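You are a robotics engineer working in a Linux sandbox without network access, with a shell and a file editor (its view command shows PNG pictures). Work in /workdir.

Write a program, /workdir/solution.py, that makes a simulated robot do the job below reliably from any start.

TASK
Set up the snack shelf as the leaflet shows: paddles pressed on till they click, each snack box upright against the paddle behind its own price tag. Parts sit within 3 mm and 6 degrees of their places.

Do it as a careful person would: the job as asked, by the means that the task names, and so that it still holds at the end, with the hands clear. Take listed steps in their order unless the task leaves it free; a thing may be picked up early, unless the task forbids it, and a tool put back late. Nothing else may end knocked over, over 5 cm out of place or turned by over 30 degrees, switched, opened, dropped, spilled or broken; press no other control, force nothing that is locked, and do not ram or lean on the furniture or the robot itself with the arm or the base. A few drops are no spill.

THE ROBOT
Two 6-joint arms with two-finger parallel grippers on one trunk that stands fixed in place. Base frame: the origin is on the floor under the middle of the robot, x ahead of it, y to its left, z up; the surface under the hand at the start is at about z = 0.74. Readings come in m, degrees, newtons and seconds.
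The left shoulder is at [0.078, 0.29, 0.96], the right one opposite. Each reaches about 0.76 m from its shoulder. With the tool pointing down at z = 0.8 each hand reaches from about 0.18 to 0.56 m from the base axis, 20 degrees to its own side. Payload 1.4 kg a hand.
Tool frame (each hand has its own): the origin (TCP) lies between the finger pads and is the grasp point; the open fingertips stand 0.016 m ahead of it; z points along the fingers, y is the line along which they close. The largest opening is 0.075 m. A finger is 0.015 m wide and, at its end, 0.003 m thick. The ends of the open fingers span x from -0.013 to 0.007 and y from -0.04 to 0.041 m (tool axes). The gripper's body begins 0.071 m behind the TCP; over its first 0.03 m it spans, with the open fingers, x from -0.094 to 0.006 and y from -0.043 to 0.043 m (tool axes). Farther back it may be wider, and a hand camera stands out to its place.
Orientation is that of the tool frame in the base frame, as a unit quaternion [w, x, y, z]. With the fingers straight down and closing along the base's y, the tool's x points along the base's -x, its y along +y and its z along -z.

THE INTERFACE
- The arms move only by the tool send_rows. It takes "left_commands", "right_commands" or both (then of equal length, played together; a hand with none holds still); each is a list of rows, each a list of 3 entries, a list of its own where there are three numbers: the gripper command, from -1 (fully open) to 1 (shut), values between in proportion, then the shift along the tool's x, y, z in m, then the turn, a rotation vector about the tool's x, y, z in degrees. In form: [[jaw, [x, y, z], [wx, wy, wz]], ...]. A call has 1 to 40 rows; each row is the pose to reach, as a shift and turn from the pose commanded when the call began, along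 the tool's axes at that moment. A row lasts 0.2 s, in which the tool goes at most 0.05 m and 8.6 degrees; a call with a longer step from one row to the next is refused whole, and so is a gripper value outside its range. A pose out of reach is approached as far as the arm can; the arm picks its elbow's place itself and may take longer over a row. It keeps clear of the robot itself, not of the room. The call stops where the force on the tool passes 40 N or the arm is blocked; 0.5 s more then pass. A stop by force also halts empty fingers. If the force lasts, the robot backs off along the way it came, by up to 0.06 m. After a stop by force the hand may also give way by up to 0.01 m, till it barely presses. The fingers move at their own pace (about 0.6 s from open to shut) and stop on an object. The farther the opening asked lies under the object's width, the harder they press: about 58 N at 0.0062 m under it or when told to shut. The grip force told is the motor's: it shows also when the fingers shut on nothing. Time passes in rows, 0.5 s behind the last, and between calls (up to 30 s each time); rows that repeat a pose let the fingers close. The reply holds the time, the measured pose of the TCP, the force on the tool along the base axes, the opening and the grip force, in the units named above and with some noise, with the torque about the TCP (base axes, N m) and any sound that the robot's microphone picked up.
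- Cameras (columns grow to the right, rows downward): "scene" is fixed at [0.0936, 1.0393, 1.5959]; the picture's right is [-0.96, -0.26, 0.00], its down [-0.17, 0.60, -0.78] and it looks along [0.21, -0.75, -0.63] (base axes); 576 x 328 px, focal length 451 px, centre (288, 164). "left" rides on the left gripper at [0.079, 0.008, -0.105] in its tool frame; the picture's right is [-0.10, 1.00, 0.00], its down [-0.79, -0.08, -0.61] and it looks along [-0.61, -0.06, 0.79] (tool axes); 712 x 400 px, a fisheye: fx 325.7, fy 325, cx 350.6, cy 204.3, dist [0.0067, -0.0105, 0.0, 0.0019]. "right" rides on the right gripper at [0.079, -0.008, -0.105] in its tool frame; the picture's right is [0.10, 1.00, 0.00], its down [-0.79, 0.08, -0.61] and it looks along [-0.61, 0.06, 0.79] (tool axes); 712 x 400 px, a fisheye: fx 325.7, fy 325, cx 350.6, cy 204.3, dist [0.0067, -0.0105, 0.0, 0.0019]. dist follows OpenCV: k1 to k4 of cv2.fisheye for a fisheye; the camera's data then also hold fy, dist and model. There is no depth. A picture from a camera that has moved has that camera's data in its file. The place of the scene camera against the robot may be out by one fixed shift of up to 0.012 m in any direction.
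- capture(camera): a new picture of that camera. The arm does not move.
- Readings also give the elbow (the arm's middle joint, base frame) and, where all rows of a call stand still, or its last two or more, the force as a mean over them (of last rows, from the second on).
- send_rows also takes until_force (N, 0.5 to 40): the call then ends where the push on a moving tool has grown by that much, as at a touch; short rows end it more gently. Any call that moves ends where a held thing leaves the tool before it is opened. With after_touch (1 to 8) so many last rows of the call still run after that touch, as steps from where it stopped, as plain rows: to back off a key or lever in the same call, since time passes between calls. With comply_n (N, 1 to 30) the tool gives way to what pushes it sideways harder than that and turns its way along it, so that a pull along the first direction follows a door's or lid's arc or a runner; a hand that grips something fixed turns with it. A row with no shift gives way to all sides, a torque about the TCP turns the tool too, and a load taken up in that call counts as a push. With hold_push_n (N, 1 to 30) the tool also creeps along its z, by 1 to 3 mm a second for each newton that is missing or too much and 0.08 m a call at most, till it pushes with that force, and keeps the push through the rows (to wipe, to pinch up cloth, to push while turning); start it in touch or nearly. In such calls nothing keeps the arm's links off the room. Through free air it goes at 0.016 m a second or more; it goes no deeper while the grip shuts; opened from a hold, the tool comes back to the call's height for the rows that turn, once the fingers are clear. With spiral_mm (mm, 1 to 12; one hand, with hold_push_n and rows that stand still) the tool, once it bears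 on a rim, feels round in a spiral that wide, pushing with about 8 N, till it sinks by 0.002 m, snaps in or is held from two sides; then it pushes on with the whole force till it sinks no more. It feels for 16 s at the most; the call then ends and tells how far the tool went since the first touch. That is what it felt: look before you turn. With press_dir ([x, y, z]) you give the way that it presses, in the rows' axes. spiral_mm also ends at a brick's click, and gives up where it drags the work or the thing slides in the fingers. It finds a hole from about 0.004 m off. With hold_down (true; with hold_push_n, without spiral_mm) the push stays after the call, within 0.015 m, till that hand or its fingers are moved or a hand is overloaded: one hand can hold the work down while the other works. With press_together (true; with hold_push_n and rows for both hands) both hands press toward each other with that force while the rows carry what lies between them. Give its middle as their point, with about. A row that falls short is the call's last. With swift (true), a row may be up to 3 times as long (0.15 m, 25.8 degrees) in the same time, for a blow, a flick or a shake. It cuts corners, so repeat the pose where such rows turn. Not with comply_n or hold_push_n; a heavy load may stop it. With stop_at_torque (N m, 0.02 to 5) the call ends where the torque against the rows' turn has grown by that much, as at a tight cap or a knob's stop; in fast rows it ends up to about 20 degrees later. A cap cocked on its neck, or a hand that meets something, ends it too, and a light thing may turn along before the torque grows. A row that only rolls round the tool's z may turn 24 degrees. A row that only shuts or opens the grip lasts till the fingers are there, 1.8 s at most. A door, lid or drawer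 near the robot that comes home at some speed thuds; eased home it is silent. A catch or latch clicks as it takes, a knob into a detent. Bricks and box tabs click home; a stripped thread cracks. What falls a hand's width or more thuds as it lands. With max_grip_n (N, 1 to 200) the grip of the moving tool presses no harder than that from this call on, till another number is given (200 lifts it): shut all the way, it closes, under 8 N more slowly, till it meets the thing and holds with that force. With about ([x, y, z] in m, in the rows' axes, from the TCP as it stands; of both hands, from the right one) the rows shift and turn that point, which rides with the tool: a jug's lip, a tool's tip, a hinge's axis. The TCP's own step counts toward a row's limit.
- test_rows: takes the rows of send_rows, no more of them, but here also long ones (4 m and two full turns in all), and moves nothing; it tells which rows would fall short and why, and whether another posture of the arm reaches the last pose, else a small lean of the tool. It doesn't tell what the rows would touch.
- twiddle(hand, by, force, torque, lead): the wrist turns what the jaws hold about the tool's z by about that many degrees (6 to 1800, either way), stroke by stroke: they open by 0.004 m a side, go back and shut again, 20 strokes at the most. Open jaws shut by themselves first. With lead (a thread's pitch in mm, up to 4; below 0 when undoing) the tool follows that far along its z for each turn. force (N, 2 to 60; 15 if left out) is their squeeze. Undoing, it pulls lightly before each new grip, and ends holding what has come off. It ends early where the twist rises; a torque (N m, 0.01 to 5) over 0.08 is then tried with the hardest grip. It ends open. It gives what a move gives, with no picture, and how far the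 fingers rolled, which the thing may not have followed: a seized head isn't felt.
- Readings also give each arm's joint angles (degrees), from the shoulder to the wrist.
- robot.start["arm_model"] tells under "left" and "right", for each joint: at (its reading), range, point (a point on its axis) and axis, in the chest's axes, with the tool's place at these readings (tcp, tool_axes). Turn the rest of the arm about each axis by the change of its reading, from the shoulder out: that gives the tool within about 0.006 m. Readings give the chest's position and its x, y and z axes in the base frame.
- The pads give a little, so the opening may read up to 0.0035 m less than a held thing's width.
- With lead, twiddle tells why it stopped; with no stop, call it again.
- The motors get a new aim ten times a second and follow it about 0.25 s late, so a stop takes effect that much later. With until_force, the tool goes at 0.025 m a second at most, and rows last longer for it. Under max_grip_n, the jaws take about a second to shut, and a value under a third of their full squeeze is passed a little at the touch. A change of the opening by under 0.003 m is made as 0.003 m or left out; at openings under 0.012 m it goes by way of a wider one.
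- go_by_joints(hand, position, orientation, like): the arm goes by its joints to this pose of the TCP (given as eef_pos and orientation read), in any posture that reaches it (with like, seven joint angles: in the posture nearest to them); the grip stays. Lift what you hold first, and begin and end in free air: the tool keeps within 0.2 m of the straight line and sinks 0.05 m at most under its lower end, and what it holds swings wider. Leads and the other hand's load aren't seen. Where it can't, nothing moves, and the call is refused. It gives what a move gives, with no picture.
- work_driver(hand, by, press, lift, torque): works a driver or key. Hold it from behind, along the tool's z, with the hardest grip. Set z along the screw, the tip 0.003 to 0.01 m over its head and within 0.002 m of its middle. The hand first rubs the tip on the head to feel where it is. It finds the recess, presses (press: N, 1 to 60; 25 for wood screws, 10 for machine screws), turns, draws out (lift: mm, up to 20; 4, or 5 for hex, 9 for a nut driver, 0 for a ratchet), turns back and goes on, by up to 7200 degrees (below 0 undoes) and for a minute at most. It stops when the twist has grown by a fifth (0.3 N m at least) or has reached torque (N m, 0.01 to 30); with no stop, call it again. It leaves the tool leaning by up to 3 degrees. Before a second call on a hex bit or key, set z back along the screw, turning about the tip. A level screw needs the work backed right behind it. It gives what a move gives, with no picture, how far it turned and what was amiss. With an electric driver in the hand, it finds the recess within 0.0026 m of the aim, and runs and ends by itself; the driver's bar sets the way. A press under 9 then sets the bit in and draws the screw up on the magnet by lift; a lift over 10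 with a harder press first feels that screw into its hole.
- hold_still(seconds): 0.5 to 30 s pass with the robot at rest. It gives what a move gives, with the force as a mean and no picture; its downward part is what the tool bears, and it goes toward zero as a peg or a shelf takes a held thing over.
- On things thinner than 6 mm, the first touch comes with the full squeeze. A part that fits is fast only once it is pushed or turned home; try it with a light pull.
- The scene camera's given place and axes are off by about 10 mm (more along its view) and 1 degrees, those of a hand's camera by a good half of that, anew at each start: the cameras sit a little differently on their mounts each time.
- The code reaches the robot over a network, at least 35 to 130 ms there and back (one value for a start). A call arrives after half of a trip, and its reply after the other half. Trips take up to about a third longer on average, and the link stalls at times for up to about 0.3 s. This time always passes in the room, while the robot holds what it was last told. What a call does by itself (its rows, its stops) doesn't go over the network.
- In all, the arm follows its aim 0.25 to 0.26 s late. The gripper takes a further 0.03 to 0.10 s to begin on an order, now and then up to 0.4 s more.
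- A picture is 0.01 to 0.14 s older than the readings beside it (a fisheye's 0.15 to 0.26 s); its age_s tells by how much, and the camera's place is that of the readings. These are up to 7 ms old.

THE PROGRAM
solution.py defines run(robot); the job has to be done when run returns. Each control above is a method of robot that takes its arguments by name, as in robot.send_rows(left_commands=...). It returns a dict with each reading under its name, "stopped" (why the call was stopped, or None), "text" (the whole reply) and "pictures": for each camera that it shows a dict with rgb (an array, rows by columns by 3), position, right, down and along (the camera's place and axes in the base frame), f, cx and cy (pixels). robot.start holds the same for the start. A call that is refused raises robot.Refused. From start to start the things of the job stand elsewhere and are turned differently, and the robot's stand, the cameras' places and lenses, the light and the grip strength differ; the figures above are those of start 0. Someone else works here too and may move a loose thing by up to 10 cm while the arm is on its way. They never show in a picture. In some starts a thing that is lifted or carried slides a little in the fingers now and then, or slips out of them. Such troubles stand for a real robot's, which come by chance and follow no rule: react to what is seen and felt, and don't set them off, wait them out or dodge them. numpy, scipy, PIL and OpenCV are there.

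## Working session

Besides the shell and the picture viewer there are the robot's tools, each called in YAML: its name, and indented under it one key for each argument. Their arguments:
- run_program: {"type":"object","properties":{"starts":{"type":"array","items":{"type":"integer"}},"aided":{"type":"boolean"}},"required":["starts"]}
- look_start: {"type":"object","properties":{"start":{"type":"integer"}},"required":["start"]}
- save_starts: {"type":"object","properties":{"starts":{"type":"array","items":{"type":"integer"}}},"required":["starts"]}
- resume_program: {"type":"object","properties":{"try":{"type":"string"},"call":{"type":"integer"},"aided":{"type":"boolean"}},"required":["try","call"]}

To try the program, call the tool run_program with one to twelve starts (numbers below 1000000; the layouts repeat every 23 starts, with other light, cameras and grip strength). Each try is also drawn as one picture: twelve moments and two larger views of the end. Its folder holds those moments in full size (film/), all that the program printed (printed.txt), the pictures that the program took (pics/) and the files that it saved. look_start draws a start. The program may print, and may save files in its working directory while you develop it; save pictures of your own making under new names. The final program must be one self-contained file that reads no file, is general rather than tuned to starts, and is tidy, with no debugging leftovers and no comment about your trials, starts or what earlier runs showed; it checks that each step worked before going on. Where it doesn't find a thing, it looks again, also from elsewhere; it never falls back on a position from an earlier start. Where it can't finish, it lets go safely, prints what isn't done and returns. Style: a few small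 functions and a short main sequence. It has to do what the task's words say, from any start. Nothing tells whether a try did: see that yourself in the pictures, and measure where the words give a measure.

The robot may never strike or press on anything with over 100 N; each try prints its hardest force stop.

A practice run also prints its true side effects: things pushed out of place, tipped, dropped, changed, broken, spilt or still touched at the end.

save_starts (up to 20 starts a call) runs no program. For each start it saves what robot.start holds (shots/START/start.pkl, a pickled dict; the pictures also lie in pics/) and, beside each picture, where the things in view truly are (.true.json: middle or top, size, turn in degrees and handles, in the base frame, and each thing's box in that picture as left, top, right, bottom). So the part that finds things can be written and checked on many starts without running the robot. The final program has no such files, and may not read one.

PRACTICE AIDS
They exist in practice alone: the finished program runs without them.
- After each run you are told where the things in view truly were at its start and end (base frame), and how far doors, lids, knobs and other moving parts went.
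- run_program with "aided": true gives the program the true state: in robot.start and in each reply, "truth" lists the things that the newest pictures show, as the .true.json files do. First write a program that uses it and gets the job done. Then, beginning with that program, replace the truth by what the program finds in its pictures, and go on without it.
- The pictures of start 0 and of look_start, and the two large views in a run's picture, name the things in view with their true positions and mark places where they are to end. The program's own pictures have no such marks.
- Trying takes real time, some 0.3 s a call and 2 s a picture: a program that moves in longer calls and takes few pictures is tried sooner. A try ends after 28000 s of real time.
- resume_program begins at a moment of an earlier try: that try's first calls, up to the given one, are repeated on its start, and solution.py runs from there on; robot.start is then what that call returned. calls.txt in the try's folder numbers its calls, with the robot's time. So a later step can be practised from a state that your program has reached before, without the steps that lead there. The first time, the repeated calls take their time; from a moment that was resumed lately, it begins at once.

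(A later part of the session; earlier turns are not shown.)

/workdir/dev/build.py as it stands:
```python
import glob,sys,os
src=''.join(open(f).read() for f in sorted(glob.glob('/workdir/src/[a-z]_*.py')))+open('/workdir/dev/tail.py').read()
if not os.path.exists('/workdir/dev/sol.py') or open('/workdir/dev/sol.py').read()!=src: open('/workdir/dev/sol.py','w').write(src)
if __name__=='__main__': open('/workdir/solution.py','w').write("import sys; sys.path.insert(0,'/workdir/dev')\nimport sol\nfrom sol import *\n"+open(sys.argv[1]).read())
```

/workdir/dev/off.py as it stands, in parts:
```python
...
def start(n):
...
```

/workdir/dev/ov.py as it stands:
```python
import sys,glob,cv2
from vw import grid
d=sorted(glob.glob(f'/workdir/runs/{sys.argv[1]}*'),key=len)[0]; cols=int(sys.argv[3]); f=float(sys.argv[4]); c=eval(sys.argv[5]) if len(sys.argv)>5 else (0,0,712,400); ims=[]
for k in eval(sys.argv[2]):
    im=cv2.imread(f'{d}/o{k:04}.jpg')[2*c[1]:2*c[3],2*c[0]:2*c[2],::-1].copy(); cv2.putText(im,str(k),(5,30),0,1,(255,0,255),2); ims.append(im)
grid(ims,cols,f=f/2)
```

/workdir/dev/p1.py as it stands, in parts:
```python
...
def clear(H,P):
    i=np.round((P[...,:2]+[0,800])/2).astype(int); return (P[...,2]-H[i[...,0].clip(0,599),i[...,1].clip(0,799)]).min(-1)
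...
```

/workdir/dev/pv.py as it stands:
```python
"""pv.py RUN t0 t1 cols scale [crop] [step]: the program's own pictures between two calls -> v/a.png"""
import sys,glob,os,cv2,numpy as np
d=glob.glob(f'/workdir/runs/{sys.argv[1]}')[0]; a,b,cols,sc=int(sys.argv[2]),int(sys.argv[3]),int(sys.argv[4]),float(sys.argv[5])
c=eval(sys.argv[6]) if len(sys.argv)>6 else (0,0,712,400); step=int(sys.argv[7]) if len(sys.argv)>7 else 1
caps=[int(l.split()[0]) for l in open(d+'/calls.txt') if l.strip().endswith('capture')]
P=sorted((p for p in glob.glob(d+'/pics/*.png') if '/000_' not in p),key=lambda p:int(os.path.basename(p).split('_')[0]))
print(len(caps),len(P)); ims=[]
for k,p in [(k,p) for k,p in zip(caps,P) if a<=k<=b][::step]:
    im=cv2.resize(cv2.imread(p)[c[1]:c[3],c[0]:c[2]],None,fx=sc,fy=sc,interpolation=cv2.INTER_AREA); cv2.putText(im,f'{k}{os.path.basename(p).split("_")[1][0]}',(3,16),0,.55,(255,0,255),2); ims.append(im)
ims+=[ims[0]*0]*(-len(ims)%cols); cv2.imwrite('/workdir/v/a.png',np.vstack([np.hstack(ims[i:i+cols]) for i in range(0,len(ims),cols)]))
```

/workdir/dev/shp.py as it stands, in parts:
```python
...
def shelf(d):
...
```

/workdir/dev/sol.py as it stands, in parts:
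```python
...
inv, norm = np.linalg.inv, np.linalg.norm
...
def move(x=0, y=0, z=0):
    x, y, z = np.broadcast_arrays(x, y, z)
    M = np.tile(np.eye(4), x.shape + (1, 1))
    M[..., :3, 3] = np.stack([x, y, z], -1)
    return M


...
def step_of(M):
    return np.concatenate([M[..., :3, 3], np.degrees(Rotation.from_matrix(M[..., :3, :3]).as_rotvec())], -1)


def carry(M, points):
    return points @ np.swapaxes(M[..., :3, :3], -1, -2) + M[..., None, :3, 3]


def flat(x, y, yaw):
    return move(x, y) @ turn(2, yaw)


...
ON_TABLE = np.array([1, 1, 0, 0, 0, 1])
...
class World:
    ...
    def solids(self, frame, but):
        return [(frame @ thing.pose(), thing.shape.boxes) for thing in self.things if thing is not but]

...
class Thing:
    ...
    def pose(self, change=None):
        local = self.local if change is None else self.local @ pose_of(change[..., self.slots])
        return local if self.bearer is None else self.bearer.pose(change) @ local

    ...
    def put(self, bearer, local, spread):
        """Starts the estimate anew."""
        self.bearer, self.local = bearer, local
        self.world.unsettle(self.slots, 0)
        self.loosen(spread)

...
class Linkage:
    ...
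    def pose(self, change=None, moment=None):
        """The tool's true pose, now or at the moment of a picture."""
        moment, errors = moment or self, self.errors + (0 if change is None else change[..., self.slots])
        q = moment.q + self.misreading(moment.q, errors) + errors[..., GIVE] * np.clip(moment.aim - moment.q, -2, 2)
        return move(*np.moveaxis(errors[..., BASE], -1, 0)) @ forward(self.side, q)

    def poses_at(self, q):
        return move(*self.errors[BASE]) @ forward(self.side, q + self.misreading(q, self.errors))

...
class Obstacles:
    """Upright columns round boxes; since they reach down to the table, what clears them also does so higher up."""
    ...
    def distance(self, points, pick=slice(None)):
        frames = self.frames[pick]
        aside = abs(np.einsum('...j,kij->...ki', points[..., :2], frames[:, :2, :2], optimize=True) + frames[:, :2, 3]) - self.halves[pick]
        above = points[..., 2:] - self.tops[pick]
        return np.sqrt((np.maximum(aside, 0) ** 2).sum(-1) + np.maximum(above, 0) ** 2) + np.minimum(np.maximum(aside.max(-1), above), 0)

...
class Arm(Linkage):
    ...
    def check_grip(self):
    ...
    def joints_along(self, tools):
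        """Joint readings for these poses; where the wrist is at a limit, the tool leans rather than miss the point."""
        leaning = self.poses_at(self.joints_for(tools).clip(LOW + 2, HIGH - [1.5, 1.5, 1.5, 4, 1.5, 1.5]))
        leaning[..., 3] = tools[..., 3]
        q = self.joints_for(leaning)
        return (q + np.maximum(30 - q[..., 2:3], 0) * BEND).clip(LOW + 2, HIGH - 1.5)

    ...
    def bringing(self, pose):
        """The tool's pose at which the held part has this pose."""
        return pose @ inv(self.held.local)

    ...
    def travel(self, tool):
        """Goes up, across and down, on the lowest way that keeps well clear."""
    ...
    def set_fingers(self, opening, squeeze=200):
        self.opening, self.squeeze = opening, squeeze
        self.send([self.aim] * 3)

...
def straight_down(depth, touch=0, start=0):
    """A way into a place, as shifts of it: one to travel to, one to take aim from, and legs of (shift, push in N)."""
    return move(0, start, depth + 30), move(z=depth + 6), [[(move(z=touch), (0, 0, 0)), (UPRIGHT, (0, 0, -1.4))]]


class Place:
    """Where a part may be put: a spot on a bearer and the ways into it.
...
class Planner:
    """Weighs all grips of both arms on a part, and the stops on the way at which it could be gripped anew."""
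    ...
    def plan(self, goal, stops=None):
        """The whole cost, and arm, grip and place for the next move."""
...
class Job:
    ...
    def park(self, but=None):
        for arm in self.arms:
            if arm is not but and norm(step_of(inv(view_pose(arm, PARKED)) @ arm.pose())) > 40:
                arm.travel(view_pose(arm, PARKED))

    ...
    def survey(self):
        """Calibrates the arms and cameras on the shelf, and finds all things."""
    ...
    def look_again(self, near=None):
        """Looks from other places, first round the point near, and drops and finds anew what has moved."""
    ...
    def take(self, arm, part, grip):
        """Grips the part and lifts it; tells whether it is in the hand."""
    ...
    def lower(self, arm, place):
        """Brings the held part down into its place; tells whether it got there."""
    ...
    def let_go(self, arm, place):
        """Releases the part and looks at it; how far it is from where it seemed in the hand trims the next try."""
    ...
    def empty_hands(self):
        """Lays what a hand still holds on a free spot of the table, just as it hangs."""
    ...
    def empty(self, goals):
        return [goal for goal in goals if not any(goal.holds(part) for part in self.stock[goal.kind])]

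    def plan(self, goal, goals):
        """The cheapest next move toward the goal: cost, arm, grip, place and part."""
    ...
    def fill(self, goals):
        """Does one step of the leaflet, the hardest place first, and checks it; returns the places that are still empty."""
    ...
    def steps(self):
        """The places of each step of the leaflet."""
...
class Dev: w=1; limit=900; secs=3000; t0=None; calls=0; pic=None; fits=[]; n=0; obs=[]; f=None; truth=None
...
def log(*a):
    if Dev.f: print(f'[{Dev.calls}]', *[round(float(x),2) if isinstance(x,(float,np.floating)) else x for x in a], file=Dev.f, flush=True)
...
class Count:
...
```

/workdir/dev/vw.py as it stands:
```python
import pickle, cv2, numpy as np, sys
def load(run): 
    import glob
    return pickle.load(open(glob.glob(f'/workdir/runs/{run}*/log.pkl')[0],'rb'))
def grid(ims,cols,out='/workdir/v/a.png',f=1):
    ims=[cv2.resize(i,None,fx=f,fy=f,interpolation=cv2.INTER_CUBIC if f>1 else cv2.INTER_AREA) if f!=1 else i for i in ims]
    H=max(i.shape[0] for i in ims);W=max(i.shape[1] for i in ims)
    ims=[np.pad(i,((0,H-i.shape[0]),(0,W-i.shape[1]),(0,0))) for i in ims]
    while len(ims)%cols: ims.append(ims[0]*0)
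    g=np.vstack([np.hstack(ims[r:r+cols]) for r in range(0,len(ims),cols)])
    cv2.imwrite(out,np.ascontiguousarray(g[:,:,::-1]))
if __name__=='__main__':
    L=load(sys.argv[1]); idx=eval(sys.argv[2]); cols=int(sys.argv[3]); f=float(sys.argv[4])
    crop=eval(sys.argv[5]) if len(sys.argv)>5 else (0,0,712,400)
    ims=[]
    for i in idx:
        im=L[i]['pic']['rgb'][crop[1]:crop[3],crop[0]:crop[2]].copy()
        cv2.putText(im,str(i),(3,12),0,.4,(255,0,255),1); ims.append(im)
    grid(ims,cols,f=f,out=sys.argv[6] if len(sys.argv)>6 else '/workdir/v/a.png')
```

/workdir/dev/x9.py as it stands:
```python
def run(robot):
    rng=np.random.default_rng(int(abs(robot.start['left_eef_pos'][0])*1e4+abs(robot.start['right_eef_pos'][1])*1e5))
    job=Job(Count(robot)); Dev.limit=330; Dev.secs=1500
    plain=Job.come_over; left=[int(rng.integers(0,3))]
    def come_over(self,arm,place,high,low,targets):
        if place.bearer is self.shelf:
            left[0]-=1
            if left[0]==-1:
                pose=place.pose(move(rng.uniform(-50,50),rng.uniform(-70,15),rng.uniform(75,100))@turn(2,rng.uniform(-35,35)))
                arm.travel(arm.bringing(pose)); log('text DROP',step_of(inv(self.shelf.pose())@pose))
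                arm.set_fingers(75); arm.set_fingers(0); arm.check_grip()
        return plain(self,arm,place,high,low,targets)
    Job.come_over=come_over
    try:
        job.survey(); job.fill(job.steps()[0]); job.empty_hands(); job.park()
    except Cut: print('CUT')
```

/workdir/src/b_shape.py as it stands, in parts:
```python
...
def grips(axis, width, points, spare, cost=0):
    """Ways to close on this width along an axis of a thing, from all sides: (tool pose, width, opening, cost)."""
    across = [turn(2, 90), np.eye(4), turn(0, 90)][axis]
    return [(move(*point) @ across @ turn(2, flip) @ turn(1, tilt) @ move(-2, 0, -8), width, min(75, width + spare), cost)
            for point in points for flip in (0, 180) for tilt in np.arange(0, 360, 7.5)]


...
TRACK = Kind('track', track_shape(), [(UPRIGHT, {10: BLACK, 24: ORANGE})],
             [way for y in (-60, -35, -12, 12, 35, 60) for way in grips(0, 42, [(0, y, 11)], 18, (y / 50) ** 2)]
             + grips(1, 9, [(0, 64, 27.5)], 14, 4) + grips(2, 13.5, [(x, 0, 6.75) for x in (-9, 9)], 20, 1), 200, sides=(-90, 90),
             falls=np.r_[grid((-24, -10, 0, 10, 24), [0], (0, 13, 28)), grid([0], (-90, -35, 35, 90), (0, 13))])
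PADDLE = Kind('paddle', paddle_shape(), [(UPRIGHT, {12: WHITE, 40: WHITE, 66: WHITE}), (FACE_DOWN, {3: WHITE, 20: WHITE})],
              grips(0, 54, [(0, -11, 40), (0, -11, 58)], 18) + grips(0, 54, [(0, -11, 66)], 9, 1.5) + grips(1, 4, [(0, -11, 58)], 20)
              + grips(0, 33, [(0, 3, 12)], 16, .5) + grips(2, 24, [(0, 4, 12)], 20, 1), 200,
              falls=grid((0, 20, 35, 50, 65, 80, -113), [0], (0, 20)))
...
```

```bash
cd /workdir; for d in runs/041_* runs/037_start46; do echo "$(basename $d): $(grep -A400 -E 'MISSING' $d/log.txt | grep -E 'STOCK (track|paddle)' | grep -v MISSING | awk '{$1="";$2=""; print}' | sort -u | grep -vE ' -?0\.?0? ?\]' | head -8 | tr '\n' ';' | cut -c1-330)"; done; cat dev/x6.py dev/x7.py
```

```text
041_start0:   paddle [ 632.9 -196.3 13. ] 32 [128. 88.];  paddle [ 633.3 -196. 13. ] 32 [128. 88.];  paddle [ 633.7 -195.8 13. ] 33 [128. 88.];  track [408.6 17.7 25.9] -128 [114. 84.];  track [446.6 -90.3 12.9] -90 [130. 94.];  track [447. -90. 12.9] -90 [130. 94.];  track [589.8 254. -0.1] 48 [128. 89.];  track [590.2 254.2 -0.1] 48 [128.
041_start1:   track [504.7 59.5 23.1] -120 [116. 86.];  track [520.5 152.8 12. ] -89 [134. 95.];  track [520.6 152.8 12. ] -89 [134. 95.];  track [520.8 152.6 12. ] -89 [134. 95.];  track [523.5 -27.5 12.5] -89 [136. 95.];  track [523.6 -27.5 12.5] -89 [136. 95.];  track [523.8 -27.6 12.5] -89 [136. 95.];
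041_start13:   track [ 481.3 -158.7 22.1] -93 [116. 79.];
041_start44:   paddle [ 513.1 -469.6 13. ] -136 [122. 79.];  paddle [ 513.5 -470.1 13. ] -136 [122. 79.];  paddle [ 513.6 -469.9 13. ] -136 [122. 79.];  paddle [ 580.4 -353.7 13. ] 116 [117. 76.];  paddle [ 580.9 -354.4 13. ] 116 [117. 76.];  paddle [ 581. -353.9 13. ] 116 [117. 76.];  track [ 436.8 -108.3 34.4] -123 [118. 78.];
041_start5:   track [439.9 -74.1 24.7] 175 [121. 87.];  track [502.4 -76.6 12.2] -172 [125. 93.];  track [502.7 -76.9 12.2] -172 [125. 93.];  track [502.8 -76.9 12.2] -172 [125. 93.];  track [503.1 -77.1 12.2] -172 [125. 93.];  track [633.3 337.7 -0.1] 14 [131. 94.];  track [633.4 337.7 -0.1] 14 [131. 94.];
041_start6:   track [328.1 -53.9 0.1] 165 [136. 96.];  track [328.6 -54.3 0.1] 165 [136. 96.];  track [328.7 -53.9 0.1] 165 [136. 96.];  track [459.1 47.2 28.3] -80 [118. 88.];  track [523.8 -90.6 12.3] -85 [133. 93.];  track [524.3 -90.7 12.3] -85 [133. 93.];  track [524.5 -89.6 12.3] -85 [133. 93.];
037_start46:   paddle [ 238.2 -310.2 10.3] 177 [115. 83.];  paddle [508.4 88.8 26.3] -91 [101. 73.];  paddle [508.7 -1.5 25.9] -90 [122. 89.];  track [446.7 89.6 13.3] -91 [129. 94.];  track [447.3 -90.7 12.6] -90 [123. 93.];  track [447.5 -1.3 12.8] -90 [123. 95.];
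def run(robot):
    try: sol.run(Count(robot))
    except Cut: print('CUT')
def run(robot):
    import glob
    job,=recall(PATH,Count(robot)); Dev.limit=Dev.calls+MORE; Dev.secs=900
    try:
        for goals in job.steps()[FIRST:LAST]:
            empty=job.fill(goals); log('STEP DONE',len(empty),time.process_time())
        job.park()
    except Cut: pass
```

```bash
cd /workdir; cat > dev/x10.py <<'EOF'
def run(robot):
    rng=np.random.default_rng(int(abs(robot.start['left_eef_pos'][0])*1e4+abs(robot.start['right_eef_pos'][1])*1e5))
    job=Job(Count(robot)); Dev.limit=520; Dev.secs=2000
    plain=Job.come_over; left=[int(rng.integers(0,2))]
    def come_over(self,arm,place,high,low,targets):
        if place.kind is PADDLE and place.bearer is not None:
            left[0]-=1
            if left[0]==-1:
                u=rng.uniform(.0,1); there=arm.bringing(place.pose(move(z=rng.uniform(75,100))))
                q=arm.joints_along(there)*u+(1-u)*arm.joints_along(move(z=max(0,there[2,3]-arm.pose()[2,3]))@arm.pose())
                arm.travel(arm.poses_at(q)); log('text DROP',step_of(inv(self.shelf.pose())@arm.held.pose()))
                arm.set_fingers(75); arm.set_fingers(0); arm.check_grip()
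        return plain(self,arm,place,high,low,targets)
    Job.come_over=come_over
    try:
        job.survey(); S=job.steps(); part=job.stock[TRACK][int(rng.integers(3))]
        for _ in range(3000):
            spot=flat(rng.uniform(240,560),rng.uniform(-150,450),rng.uniform(0,360)); stand=TRACK.stands[1+int(rng.integers(2))]
            if Obstacles(job.world.solids(np.eye(4),part)).distance(carry(spot@stand,TRACK.shape.points)*[1,1,0]).min()>20:
                goal=Place(TRACK,None,spot,[straight_down(0)],ON_TABLE,(12,12,9),stand)
                if Planner(job.arms,part,[],[]).plan(goal)[0]<45: break
        for _ in range(10):
            c,arm,grip,place=Planner(job.arms,part,job.failures,job.shunned).plan(goal)
            log('text LAY',round(c),arm.name,arm.held is None and TRACK.widths[grip],place.pose()[:3,3],place.pose()[2,:3])
            if not arm.held:
                if not job.take(arm,part,grip): job.failures.append((arm,part,TRACK.grips[grip]))
            elif job.lower(arm,place):
                job.let_go(arm,place)
                if place.local is goal.local: break
            else: job.shunned.append(place.local[:2,3])
        log('text FORGET'); near=part.pose()[:2,3]; part.known=False; part.put(None,np.eye(4),np.ones(6)); job.failures.clear(); job.look_again(near)
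        job.fill(S[0]) or job.fill(S[1]); job.empty_hands(); job.park(); print([len(job.empty(g)) for g in S[:2]])
    except Cut: print('CUT')
EOF
dev/py build.py x10.py
```

```text
(no output)
```

run_program:
  starts: [0,3,6,13]
  aided: true

```text
start 0: the program ran to its end; ended at 1152 s after 520 calls; force stops 0; side effects: none; picture: runs/052_start0/film.png
truly, at the start (base frame, m): spare snack shelf middle [0.463, 0.004, 0.775], turned -90.0 degrees; lane divider middle [0.496, -0.168, 0.775], turned -85.0 degrees; lane divider middle [0.5, -0.212, 0.775], turned -85.0 degrees; pusher track middle [0.387, 0.244, 0.755], turned 104.0 degrees; yellow price tag middle [0.313, -0.238, 0.761], turned -106.0 degrees; yellow oat bites box middle [0.336, 0.411, 0.787], turned -74.0 degrees; pusher track middle [0.246, 0.07, 0.755], turned 154.0 degrees; red price tag middle [0.244, -0.218, 0.761], turned -106.0 degrees; red raisins box middle [0.465, 0.372, 0.787], turned -108.0 degrees; pusher track middle [0.606, 0.259, 0.755], turned 48.0 degrees; green price tag middle [0.279, -0.228, 0.761], turned -106.0 degrees; green apple chips box middle [0.404, -0.392, 0.787], turned -63.0 degrees; pusher paddle middle [0.675, -0.221, 0.753], turned 33.0 degrees; pusher paddle middle [0.589, -0.316, 0.777], turned -72.0 degrees; pusher paddle middle [0.409, -0.291, 0.777], turned -98.0 degrees; tag block middle [0.279, -0.228, 0.747], turned -106.0 degrees
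truly, at the end (base frame, m): spare snack shelf middle [0.463, 0.004, 0.775], turned -90.0 degrees; lane divider middle [0.496, -0.167, 0.775], turned -85.0 degrees; lane divider middle [0.5, -0.211, 0.775], turned -85.0 degrees; pusher track middle [0.467, 0.004, 0.767], turned -90.0 degrees; yellow oat bites box middle [0.336, 0.411, 0.787], turned -74.0 degrees; pusher track middle [0.467, 0.094, 0.767], turned -90.0 degrees; red price tag middle [0.244, -0.218, 0.761], turned -106.0 degrees; red raisins box middle [0.465, 0.372, 0.787], turned -108.0 degrees; pusher track middle [0.468, -0.086, 0.767], turned -90.0 degrees; pusher paddle middle [0.262, -0.034, 0.753], turned 0.0 degrees; pusher paddle middle [0.528, 0.094, 0.804], turned -89.0 degrees; pusher paddle middle [0.489, -0.361, 0.747], turned -14.0 degrees; tag block middle [0.279, -0.228, 0.747], turned -106.0 degrees
truly, parts that move: deposit bin drawer slides from 0 (shut) to 260 (open) mm: 0 at the start, 0 to 0 on the way, 0 at the end
CUT

start 3: the program crashed; ended at 135 s after 61 calls; force stops 0; side effects: none; picture: runs/052_start3/film.png
truly, at the start (base frame, m): spare snack shelf middle [0.529, -0.057, 0.775], turned -94.0 degrees; lane divider middle [0.492, -0.234, 0.775], turned -91.0 degrees; lane divider middle [0.491, -0.278, 0.775], turned -91.0 degrees; pusher track middle [0.331, 0.062, 0.755], turned -131.0 degrees; yellow price tag middle [0.374, -0.333, 0.761], turned -53.0 degrees; yellow oat bites box middle [0.439, 0.408, 0.787], turned -69.0 degrees; pusher track middle [0.641, 0.2, 0.755], turned -27.0 degrees; red price tag middle [0.316, -0.376, 0.761], turned -53.0 degrees; red raisins box middle [0.449, 0.304, 0.787], turned -106.0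 degrees; pusher track middle [0.521, 0.21, 0.755], turned 3.0 degrees; green price tag middle [0.345, -0.354, 0.761], turned -53.0 degrees; green apple chips box middle [0.46, -0.436, 0.787], turned -115.0 degrees; pusher paddle middle [0.669, -0.333, 0.777], turned -83.0 degrees; pusher paddle middle [0.535, -0.344, 0.777], turned -97.0 degrees; pusher paddle middle [0.543, -0.454, 0.777], turned -84.0 degrees; tag block middle [0.345, -0.354, 0.747], turned -53.0 degrees
truly, at the end (base frame, m): spare snack shelf middle [0.529, -0.057, 0.775], turned -94.0 degrees; lane divider middle [0.492, -0.234, 0.775], turned -91.0 degrees; lane divider middle [0.491, -0.278, 0.775], turned -91.0 degrees; pusher track middle [0.331, 0.062, 0.755], turned -131.0 degrees; yellow price tag middle [0.374, -0.333, 0.761], turned -53.0 degrees; yellow oat bites box middle [0.439, 0.408, 0.787], turned -69.0 degrees; pusher track middle [0.641, 0.2, 0.755], turned -27.0 degrees; red price tag middle [0.316, -0.376, 0.761], turned -53.0 degrees; red raisins box middle [0.449, 0.304, 0.787], turned -106.0 degrees; pusher track middle [0.562, 0.257, 0.755], turned 3.0 degrees; green price tag middle [0.345, -0.354, 0.761], turned -53.0 degrees; green apple chips box middle [0.46, -0.436, 0.787], turned -115.0 degrees; pusher paddle middle [0.669, -0.333, 0.777], turned -83.0 degrees; pusher paddle middle [0.535, -0.344, 0.777], turned -97.0 degrees; pusher paddle middle [0.543, -0.454, 0.777], turned -84.0 degrees; tag block middle [0.345, -0.354, 0.747], turned -53.0 degrees
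Traceback (most recent call last):
  File "solution.py", line 29, in run
    if not job.take(arm,part,grip): job.failures.append((arm,part,TRACK.grips[grip]))
           ~~~~~~~~^^^^^^^^^^^^^^^
  File "/workdir/dev/sol.py", line 1454, in take
    raise Missing(part)
sol.Missing: <sol.Thing object at 0x7f5375b279b0>

start 6: the program ran to its end; ended at 1090 s after 520 calls; force stops 0; side effects: snack paddle1 is still touched; snack paddle1 does not stay where it was left; picture: runs/052_start6/film.png
truly, at the start (base frame, m): spare snack shelf middle [0.518, -0.01, 0.775], turned -86.0 degrees; lane divider middle [0.488, -0.236, 0.775], turned -118.0 degrees; lane divider middle [0.467, -0.275, 0.775], turned -118.0 degrees; pusher track middle [0.335, -0.059, 0.755], turned 164.0 degrees; yellow price tag middle [0.476, -0.368, 0.761], turned -81.0 degrees; yellow oat bites box middle [0.363, 0.383, 0.787], turned -79.0 degrees; pusher track middle [0.289, 0.193, 0.755], turned -55.0 degrees; red price tag middle [0.405, -0.38, 0.761], turned -81.0 degrees; red raisins box middle [0.498, 0.348, 0.787], turned -178.0 degrees; pusher track middle [0.508, 0.22, 0.755], turned -127.0 degrees; green price tag middle [0.44, -0.374, 0.761], turned -81.0 degrees; green apple chips box middle [0.429, -0.472, 0.787], turned -111.0 degrees; pusher paddle middle [0.699, -0.398, 0.777], turned -57.0 degrees; pusher paddle middle [0.602, -0.318, 0.777], turned -77.0 degrees; pusher paddle middle [0.59, -0.494, 0.777], turned -117.0 degrees; tag block middle [0.44, -0.374, 0.747], turned -81.0 degrees
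truly, at the end (base frame, m): spare snack shelf middle [0.518, -0.01, 0.775], turned -86.0 degrees; lane divider middle [0.488, -0.236, 0.775], turned -118.0 degrees; lane divider middle [0.467, -0.275, 0.775], turned -118.0 degrees; pusher track middle [0.523, -0.009, 0.767], turned -86.0 degrees; yellow price tag middle [0.476, -0.368, 0.761], turned -81.0 degrees; yellow oat bites box middle [0.363, 0.383, 0.787], turned -79.0 degrees; pusher track middle [0.529, -0.099, 0.767], turned -87.0 degrees; red price tag middle [0.405, -0.38, 0.761], turned -81.0 degrees; red raisins box middle [0.498, 0.348, 0.787], turned -178.0 degrees; pusher track middle [0.517, 0.081, 0.767], turned -86.0 degrees; green price tag middle [0.44, -0.374, 0.761], turned -81.0 degrees; green apple chips box middle [0.429, -0.472, 0.787], turned -111.0 degrees; pusher paddle middle [0.577, 0.002, 0.847], turned -89.0 degrees; pusher paddle middle [0.578, 0.084, 0.804], turned -87.0 degrees; pusher paddle middle [0.744, -0.233, 0.747], turned -180.0 degrees; snack shelf leaflet middle [0.821, 0.033, 0.873], turned -87.0 degrees
CUT

start 13: the program crashed; ended at 178 s after 88 calls; force stops 0; side effects: none; picture: runs/052_start13/film.png
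truly, at the start (base frame, m): spare snack shelf middle [0.494, -0.062, 0.775], turned -84.0 degrees; lane divider middle [0.457, -0.256, 0.775], turned -93.0 degrees; lane divider middle [0.455, -0.3, 0.775], turned -93.0 degrees; pusher track middle [0.521, 0.173, 0.755], turned 86.0 degrees; yellow price tag middle [0.491, -0.365, 0.761], turned -90.0 degrees; yellow oat bites box middle [0.341, 0.393, 0.787], turned -54.0 degrees; pusher track middle [0.332, 0.021, 0.755], turned 170.0 degrees; red price tag middle [0.419, -0.365, 0.761], turned -90.0 degrees; red raisins box middle [0.396, 0.273, 0.787], turned -97.0 degrees; pusher track middle [0.653, 0.278, 0.755], turned -175.0 degrees; green price tag middle [0.455, -0.365, 0.761], turned -90.0 degrees; green apple chips box middle [0.479, -0.493, 0.787], turned -78.0 degrees; pusher paddle middle [0.6, -0.322, 0.777], turned -88.0 degrees; pusher paddle middle [0.596, -0.392, 0.777], turned -92.0 degrees; pusher paddle middle [0.564, -0.473, 0.777], turned -53.0 degrees; tag block middle [0.455, -0.365, 0.747], turned -90.0 degrees
truly, at the end (base frame, m): spare snack shelf middle [0.415, -0.092, 0.775], turned -82.0 degrees; lane divider middle [0.457, -0.256, 0.775], turned -93.0 degrees; lane divider middle [0.455, -0.3, 0.775], turned -93.0 degrees; pusher track middle [0.521, 0.173, 0.755], turned 86.0 degrees; yellow price tag middle [0.491, -0.365, 0.761], turned -90.0 degrees; yellow oat bites box middle [0.341, 0.393, 0.787], turned -54.0 degrees; pusher track middle [0.314, 0.091, 0.761], turned 74.0 degrees; red price tag middle [0.419, -0.365, 0.761], turned -90.0 degrees; red raisins box middle [0.396, 0.273, 0.787], turned -97.0 degrees; pusher track middle [0.653, 0.278, 0.755],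 turned -175.0 degrees; green price tag middle [0.455, -0.365, 0.761], turned -90.0 degrees; green apple chips box middle [0.479, -0.493, 0.787], turned -78.0 degrees; pusher paddle middle [0.6, -0.322, 0.777], turned -88.0 degrees; pusher paddle middle [0.596, -0.392, 0.777], turned -92.0 degrees; pusher paddle middle [0.564, -0.473, 0.777], turned -53.0 degrees; tag block middle [0.455, -0.365, 0.747], turned -90.0 degrees
Traceback (most recent call last):
  File "solution.py", line 31, in run
    job.let_go(arm,place)
    ~~~~~~~~~~^^^^^^^^^^^
  File "/workdir/dev/sol.py", line 1559, in let_go
    self.watch(arm, part)
    ~~~~~~~~~~^^^^^^^^^^^
  File "/workdir/dev/sol.py", line 1413, in watch
    raise Missing(thing)
sol.Missing: <sol.Thing object at 0x7f65b9b7f4d0>
```

```bash
cd /workdir; cp keep/solution_047.py solution.py; R=$(ls runs | tail -1 | cut -c1-3); echo $R; ./sm $R | sed 's/<[0-9]* miss [^>]*>//g' | cut -c1-1800
```

```text
052
052_start0 <44 LAY 28 left 42.0 [560. 200.   0.] [0. 0. 1.]>hh <55 LAY 27 left False [560. 200.   0.] [0. 0. 1.]>s <65 LAY 20 left 9.0 [560. 320.  21.] [1. 0. 0.]>h <73 LAY 14 left False [560. 320.  21.] [1. 0. 0.]>s <84 LAY 3 left 13.5 [543.8 160.8  21. ] [1. 0. 0.]>hh <94 LAY 2 left False [543.8 160.8  21. ] [1. 0. 0.]>s <104 FORGET> LOOK104 -track -track -track -track -track | 171:trL42.0h 180>s | 190:trL42.0h 198>s | 209:trR42.0h 218>s LOOK232 -track -track | 274:trL13.5(26)hh 285>s | 295:trL9.0(19)h 303>s | 313:trR42.0hh 324>s 
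    | 340:paR54h 348> <349 DROP [238.4   9.  133.6  -1.4   0.1  -6.8]> !!352:MISSING paddle LOOK352 -paddle -paddle -paddle -paddle | 420:paR54hh 430>s* | 446:paR24(22) hhh 458>s | 468:paR33(12)hh 478>s !!488:MISSING paddle LOOK488 -paddle | 500:paR33(20)hhh 512>s CUT end520
052_start13 <44 LAY 27 left 42.0 [280. 200.   0.] [0. 0. 1.]>hhhh <59 LAY 27 left False [480. 360.   0.] [0. 0. 1.]>s <70 LAY 20 left 9.0 [560. 400.  21.] [1. 0. 0.]>h <78 LAY 15 left False [320.  80.  21.] [1. 0. 0.]>s end88
052_start3 <44 LAY 20 left 42.0 [280.   0.   0.] [0. 0. 1.]>h <52 LAY 20 left 42.0 [280. 360.   0.] [0. 0. 1.]>h <59 LAY 20 left 42.0 [280.   0.   0.] [0. 0. 1.]> end61
052_start6 <44 LAY 20 left 9.0 [480. 240.  21.] [1. 0. 0.]>h <53 LAY 14 left False [480. 240.  21.] [1. 0. 0.]>s <63 LAY 3 left 13.5 [474.8 213.4  21. ] [1. 0. 0.]>hhh <75 LAY 2 left False [474.8 213.4  21. ] [1. 0. 0.]>s <85 FORGET> LOOK85 -track -track -track -track | 154:trR42.0h 162>s | 174:trL42.0h 183>s | 196:trL13.5(27)h 204>s | 214:trL9.0(18) !!218:MISSING track LOOK218 -track | 243:trL9.0(18) !!248:MISSING track LOOK248 -track | 273:trL9.0(18) !!278:MISSING track LOOK278 -track -track -track -track | 345:trL13.5(27)hh 356>s | 366:trL9.0(18)h 374>s | 385:trL42.0hhh 397>s  
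    | 411:paR54h 420>s* | 435:paR54hh 445> <446 DROP [159.1 102.8 111.9  -1.1  -0.2  -9.9]> <447 heard: thud> !!449:MISSING paddle LOOK449 -paddle -paddle -paddle -paddle | 511:paR54h 519> CUT end520
```

```bash
cd /workdir; ./lg 052_start6 204 220 "moved|STOCK" | cut -c1-170 | head -40; dev/py ov.py 052_start6 "[214,216,218,246,248,276]" 3 .5
```

```text
[204] fit shelf 0.92 n449 s1.7
[204] fit track 0.94 n260 s0.8
[204] fit track 0.88 n211 s0.5
[204] fit red box 0.98 n114 s0.9
[204] fit track 0.75 n93 s2.0
[204] CHECKPOINT
[204] PLAN track 25.7 left False to [400. 240. 21.]
[206] fit red box 0.99 n69 s1.0
[206] fit shelf 0.67 n38 s0.1
[206] fit yellow box 1.00 n11 s0.2
[206] fit track 0.00 n0 s0.0
[206] fit track 0.83 n93 s1.4
[208] fit red box 0.91 n45 s0.7
[208] fit shelf 1.00 n20 s1.9
[208] fit yellow box 0.00 n0 s0.0
[208] fit track 0.00 n0 s0.0
[208] fit track 0.85 n92 s0.6
[209] sunk 0 [ 2. -1.5 0.2 -0.5 -0.2 -0. ] 0.91
[210] fit red box 0.93 n44 s0.2
[210] fit shelf 0.88 n15 s0.6
[210] fit yellow box 0.00 n0 s0.0
[210] fit track 0.00 n0 s0.0
[210] fit track 0.79 n92 s0.4
[210] seen [ 1.9 -1.3 0.4 -0.4 -0.2 -0. ] [2. 1.3 1.1]
[214] fit red box 0.87 n54 s0.5
[214] fit shelf 0.72 n46 s0.2
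[214] fit yellow box 0.00 n0 s0.0
[214] fit track 0.00 n0 s0.0
[214] fit track 0.84 n142 s1.4
[214] released [ 2.2 -1.7 0.1 -0.1 -0.4 0.1]
[214] CHECKPOINT
[214] PLAN track 17.7 left 9.0 to [280. 160. 0.]
[216] fit shelf 0.84 n494 s1.7
[216] fit red box 0.93 n88 s0.9
[216] fit track 0.81 n79 s0.6
[216] fit track 0.92 n56 s0.5
[216] fit track 0.50 n393 s1.4
[218] fit shelf 0.79 n399 s1.0
[218] fit red box 0.88 n67 s1.2
[218] fit yellow box 0.97 n49 s0.7
```

View /workdir/v/a.png

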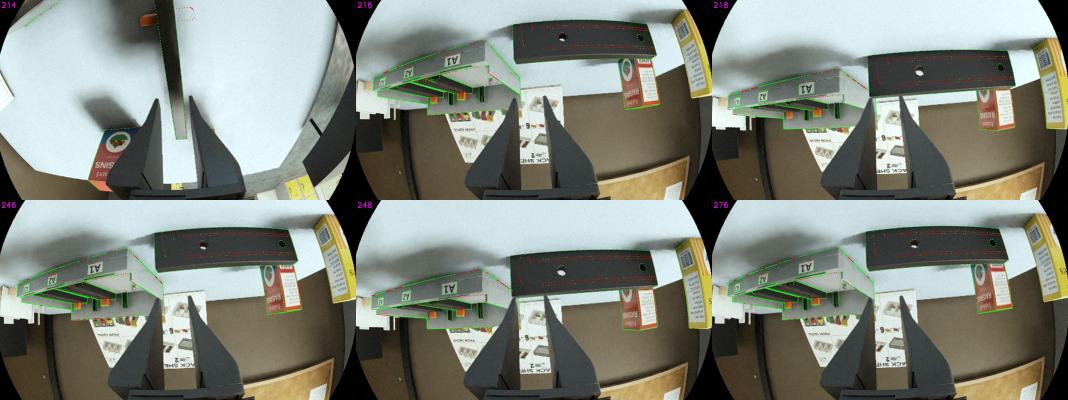

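```bash
cd /workdir; dev/py build.py x10.py; cat > /tmp/t4.py <<'EOF'
from off import *
for r,l in TRACK.falls[-8:]: print(step_of(r),{round(k,2):v for k,v in l.items()})
for r,l in PADDLE.falls: print(step_of(r),{round(k,2):v for k,v in l.items()})
EOF
dev/py /tmp/t4.py; cp keep/solution_047.py solution.py; grep -nE "^\[(35[0-9]|4[01][0-9]|420)\].*(paddle \[|STOCK paddle)" runs/052_start0/log.txt | awk '{v=$NF; gsub(/[\]\[]/,"",v); if (v>0.55 || /STOCK/) print}' | cut -c1-120 | tail -40; dev/py pv.py 052_start0 352 378 4 .5
```

```text
[  0.   0.  21.  -0. -90.  -0.] {np.float64(21.0): 9}
[  0.   0.  34.  -0. -90.  -0.] {np.float64(34.0): 9}
[  0.   0.  12.   0. -35.   0.] {np.float64(22.96): 5, np.float64(34.18): 9}
[  0.   0.  25.   0. -35.   0.] {np.float64(35.96): 5, np.float64(47.18): 9}
[ 0.  0. 12.  0. 35.  0.] {np.float64(22.96): 5, np.float64(34.18): 9}
[ 0.  0. 25.  0. 35.  0.] {np.float64(35.96): 5, np.float64(47.18): 9}
[ 0.  0. 21.  0. 90.  0.] {np.float64(21.0): 9}
[ 0.  0. 34.  0. 90.  0.] {np.float64(34.0): 9}
[0. 0. 0. 0. 0. 0.] {np.float64(12.35): 7, np.float64(40.0): 7, np.float64(66.25): 7}
[ 0.  0. 20.  0.  0.  0.] {np.float64(32.35): 7, np.float64(60.0): 7, np.float64(86.25): 7}
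[ 0.   0.   4.4 20.   0.   0. ] {np.float64(14.74): 7, np.float64(38.32): 7, np.float64(62.99): 7}
[ 0.   0.  24.4 20.   0.   0. ] {np.float64(34.74): 7, np.float64(58.32): 7, np.float64(82.99): 7}
[ 0.   0.   7.5 35.   0.   0. ] {np.float64(15.38): 7, np.float64(34.0): 7, np.float64(55.5): 7}
[ 0.   0.  27.5 35.   0.   0. ] {np.float64(35.38): 7, np.float64(54.0): 7, np.float64(75.5): 7}
[ 0.  0. 10. 50.  0.  0.] {np.float64(14.96): 7, np.float64(27.36): 7, np.float64(44.23): 7}
[ 0.  0. 30. 50.  0.  0.] {np.float64(34.96): 7, np.float64(47.36): 7, np.float64(64.23): 7}
[ 0.   0.  11.8 65.   0.   0. ] {np.float64(13.53): 7, np.float64(18.85): 7, np.float64(29.95): 7}
[ 0.   0.  31.8 65.   0.   0. ] {np.float64(33.53): 7, np.float64(38.85): 7, np.float64(49.95): 7}
[ 0.   0.  12.8 80.   0.   0. ] {np.float64(11.17): 7, np.float64(9.06): 7, np.float64(13.62): 7}
[ 0.   0.  32.8 80.   0.   0. ] {np.float64(31.17): 7, np.float64(29.06): 7, np.float64(33.62): 7}
[   0.     0.    21.3 -113.    -0.    -0. ] {np.float64(20.05): 7, np.float64(15.7): 7, np.float64(5.45): 7}
[   0.     0.    41.3 -113.    -0.    -0. ] {np.float64(40.05): 7, np.float64(35.7): 7, np.float64(25.45): 7}
1566:[420] STOCK paddle [ 631.9 -198.5   13. ] 32 [129.  89.]
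1567:[420] STOCK paddle [ 565.5 -324.5   -0. ] -73 [127.  86.]
1568:[420] STOCK paddle MISSING
1574:[420]     paddle [ 417.8 -205.2   -0. ] 5 0.3 0.59
1600:[420]     paddle [ 417.8 -205.2   -0. ] 5 0.3 0.59
1610:[420]     paddle [ 542.9 -113.2   -0. ] -89 0.21 0.68
1613:[420]     paddle [521.  107.1  -0. ] 91 0.23 0.62
1649:[420] STOCK paddle [ 631.9 -198.5   13. ] 32 [129.  89.]
1650:[420] STOCK paddle [ 565.5 -324.5   -0. ] -73 [127.  86.]
1651:[420] STOCK paddle MISSING
1657:[420]     paddle [ 418.4 -184.5   -7.2] -175 0.72 0.64
1658:[420]     paddle [544.2  98.1  -2.6] -92 0.63 0.62
1663:[420]     paddle [551.9 105.2  -0.6] -91 0.9 0.71
1664:[420]     paddle [556.5 -91.1  -3. ] -89 0.85 0.82
1665:[420]     paddle [556.1   3.8   1.3] -90 0.83 0.69
1668:[420]     paddle [543.5  86.9  10.8] -88 0.76 0.57
1669:[420]     paddle [545.4 -81.6   9.4] -93 0.73 0.59
1670:[420]     paddle [ 413.7 -216.7   23.3] -174 0.78 0.59
1680:[420]     paddle [701.7 100.8   7.5] -92 0.87 0.69
1682:[420]     paddle [ 700.5 -101.7   10.3] -90 0.88 0.56
1690:[420]     paddle [ 713.2 -115.     3.4] -90 0.92 0.56
1693:[420]     paddle [693.1 -58.4  21.5] -91 0.83 0.59
1695:[420]     paddle [ 705.3 -152.4   16.3] -179 0.99 0.6
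1703:[420]     paddle [ 693.4 -151.    17.3] -8 0.91 0.64
1704:[420]     paddle [ 459.7 -402.1   20.9] -14 0.83 0.88
1705:[420]     paddle [692.5 -37.4  17.7] -169 0.72 0.62
1709:[420]     paddle [ 668.2 -147.6   27.6] -10 0.74 0.6
1710:[420]     paddle [669.9 -41.6  29.3] -170 0.66 0.62
1726:[420] STOCK paddle [ 632.1 -198.5   13. ] 32 [129.  89.]
1727:[420] STOCK paddle [ 565.9 -324.4   -0. ] -73 [127.  86.]
1728:[420] STOCK paddle [ 459.7 -402.1   20.9] -14 [121.  88.]
215 215
```

View /workdir/v/a.png

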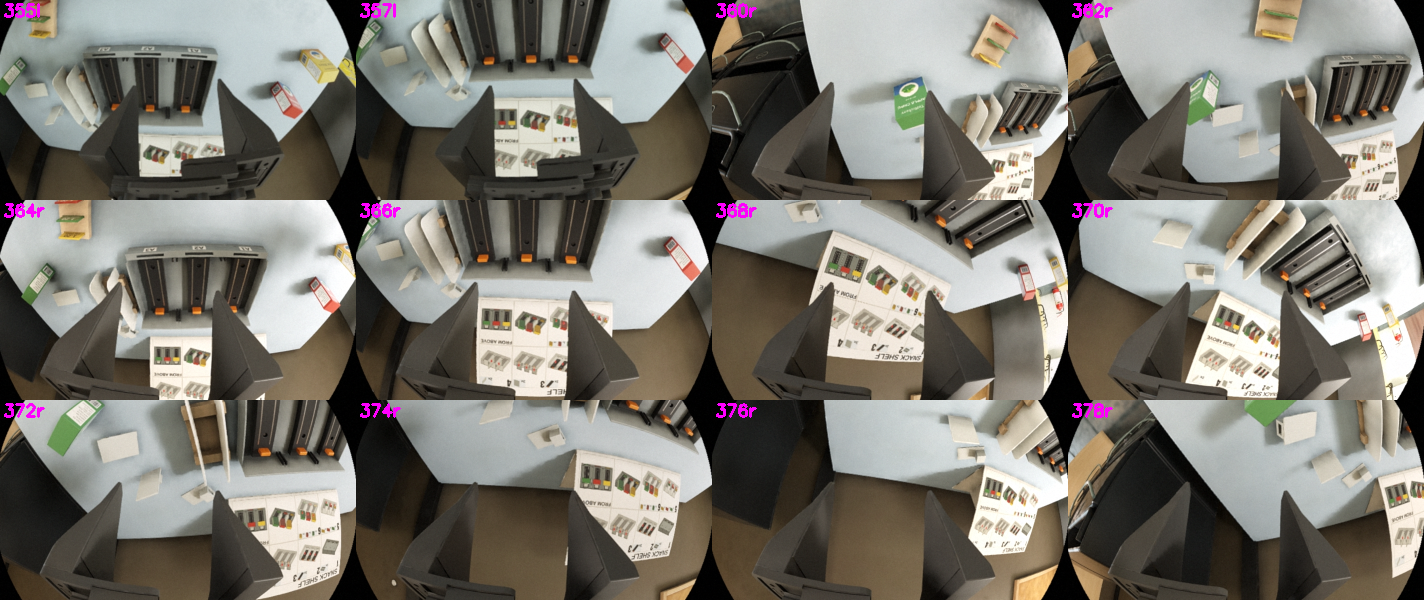

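```bash
cd /workdir; ./lg 052_start0 466 520 "moved|fit|hover|    paddle|STOCK [^p]|ERR" | cut -c1-150 | head -50; dev/py ov.py 052_start0 "[478,480,482,484,486,488,502,504]" 4 .5
```

```text
[468] released [-0.9 -1.7 0. -0.1 0.3 -0.9]
[468] CHECKPOINT
[468] PLAN paddle 12.1 right 33 to [ 280. -400. 0.]
[472] WIDE paddle 0.57 0.76 20.75 1.66 [-0.7 -0.6 -1. -0.1 0.6 0. ]
[474] WIDE paddle 0.7 0.84 15.64 1.57 [ 0.1 -0.1 -2.3 0.2 -0.3 -0. ]
[476] grip [ 1.1 1.2 -0.3 -0. -0.3 -0. ] 31.2 57.6
[478] CHECKPOINT
[478] PLAN paddle 9.5 right False to [ 240. -400. 0.]
[483] sunk 0 [ 0.8 -1.9 4.4 -0.2 -0.5 0. ] 4.75
[484] seen [ 0.7 -1.2 4.6 -0.2 -0.5 -0. ] [0.7 1.2 4.8]
[488] MISSING paddle
[488] LOOK AGAIN [ 239.3 -398.8]
[500] STOCK paddle MISSING
[500] STOCK paddle [507.7 86.8 25.4] -91 [127. 86.]
[500] STOCK paddle [ 459.5 -402. 21.4] -15 [121. 88.]
[500] STOCK paddle [ 238. -385.8 13. ] -180 [111. 84.]
[500] STOCK paddle [507.7 86.8 25.4] -91 [127. 86.]
[500] STOCK paddle [ 459.6 -402. 21.4] -15 [121. 88.]
[500] CHECKPOINT
[500] PLAN paddle 19.8 right 33 to [240. -2.5 13. ]
[510] grip [-1. 0.6 -0.3 -0.4 0.1 0.1] 31.2 57.6
[512] CHECKPOINT
[512] PLAN paddle 19.3 right False to [240. -2.5 13. ]
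[514] WIDE paddle 0.8 0.91 11.79 0.86 [-0.1 0.9 0.2 1. 0.1 0.1]
[517] sunk 0 [ 0.7 0.7 1.4 0.3 -0.3 -0.2] 1.72
[518] seen [ 0.8 0.6 1.3 0.3 -0.4 -0.2] [0.9 0.7 1.7]
[520] CUT OFF[ WARN:0@0.054] global loadsave.cpp:275 findDecoder imread_('/workdir/runs/052_start0/o0486.jpg'): can't open/read file: check file path/integrity
Traceback (most recent call last):
  File "/workdir/dev/ov.py", line 5, in <module>
    im=cv2.imread(f'{d}/o{k:04}.jpg')[2*c[1]:2*c[3],2*c[0]:2*c[2],::-1].copy(); cv2.putText(im,str(k),(5,30),0,1,(255,0,255),2); ims.append(im)
       ~~~~~~~~~~~~~~~~~~~~~~~~~~~~~~^^^^^^^^^^^^^^^^^^^^^^^^^^^^^^^^^^
TypeError: 'NoneType' object is not subscriptable
```

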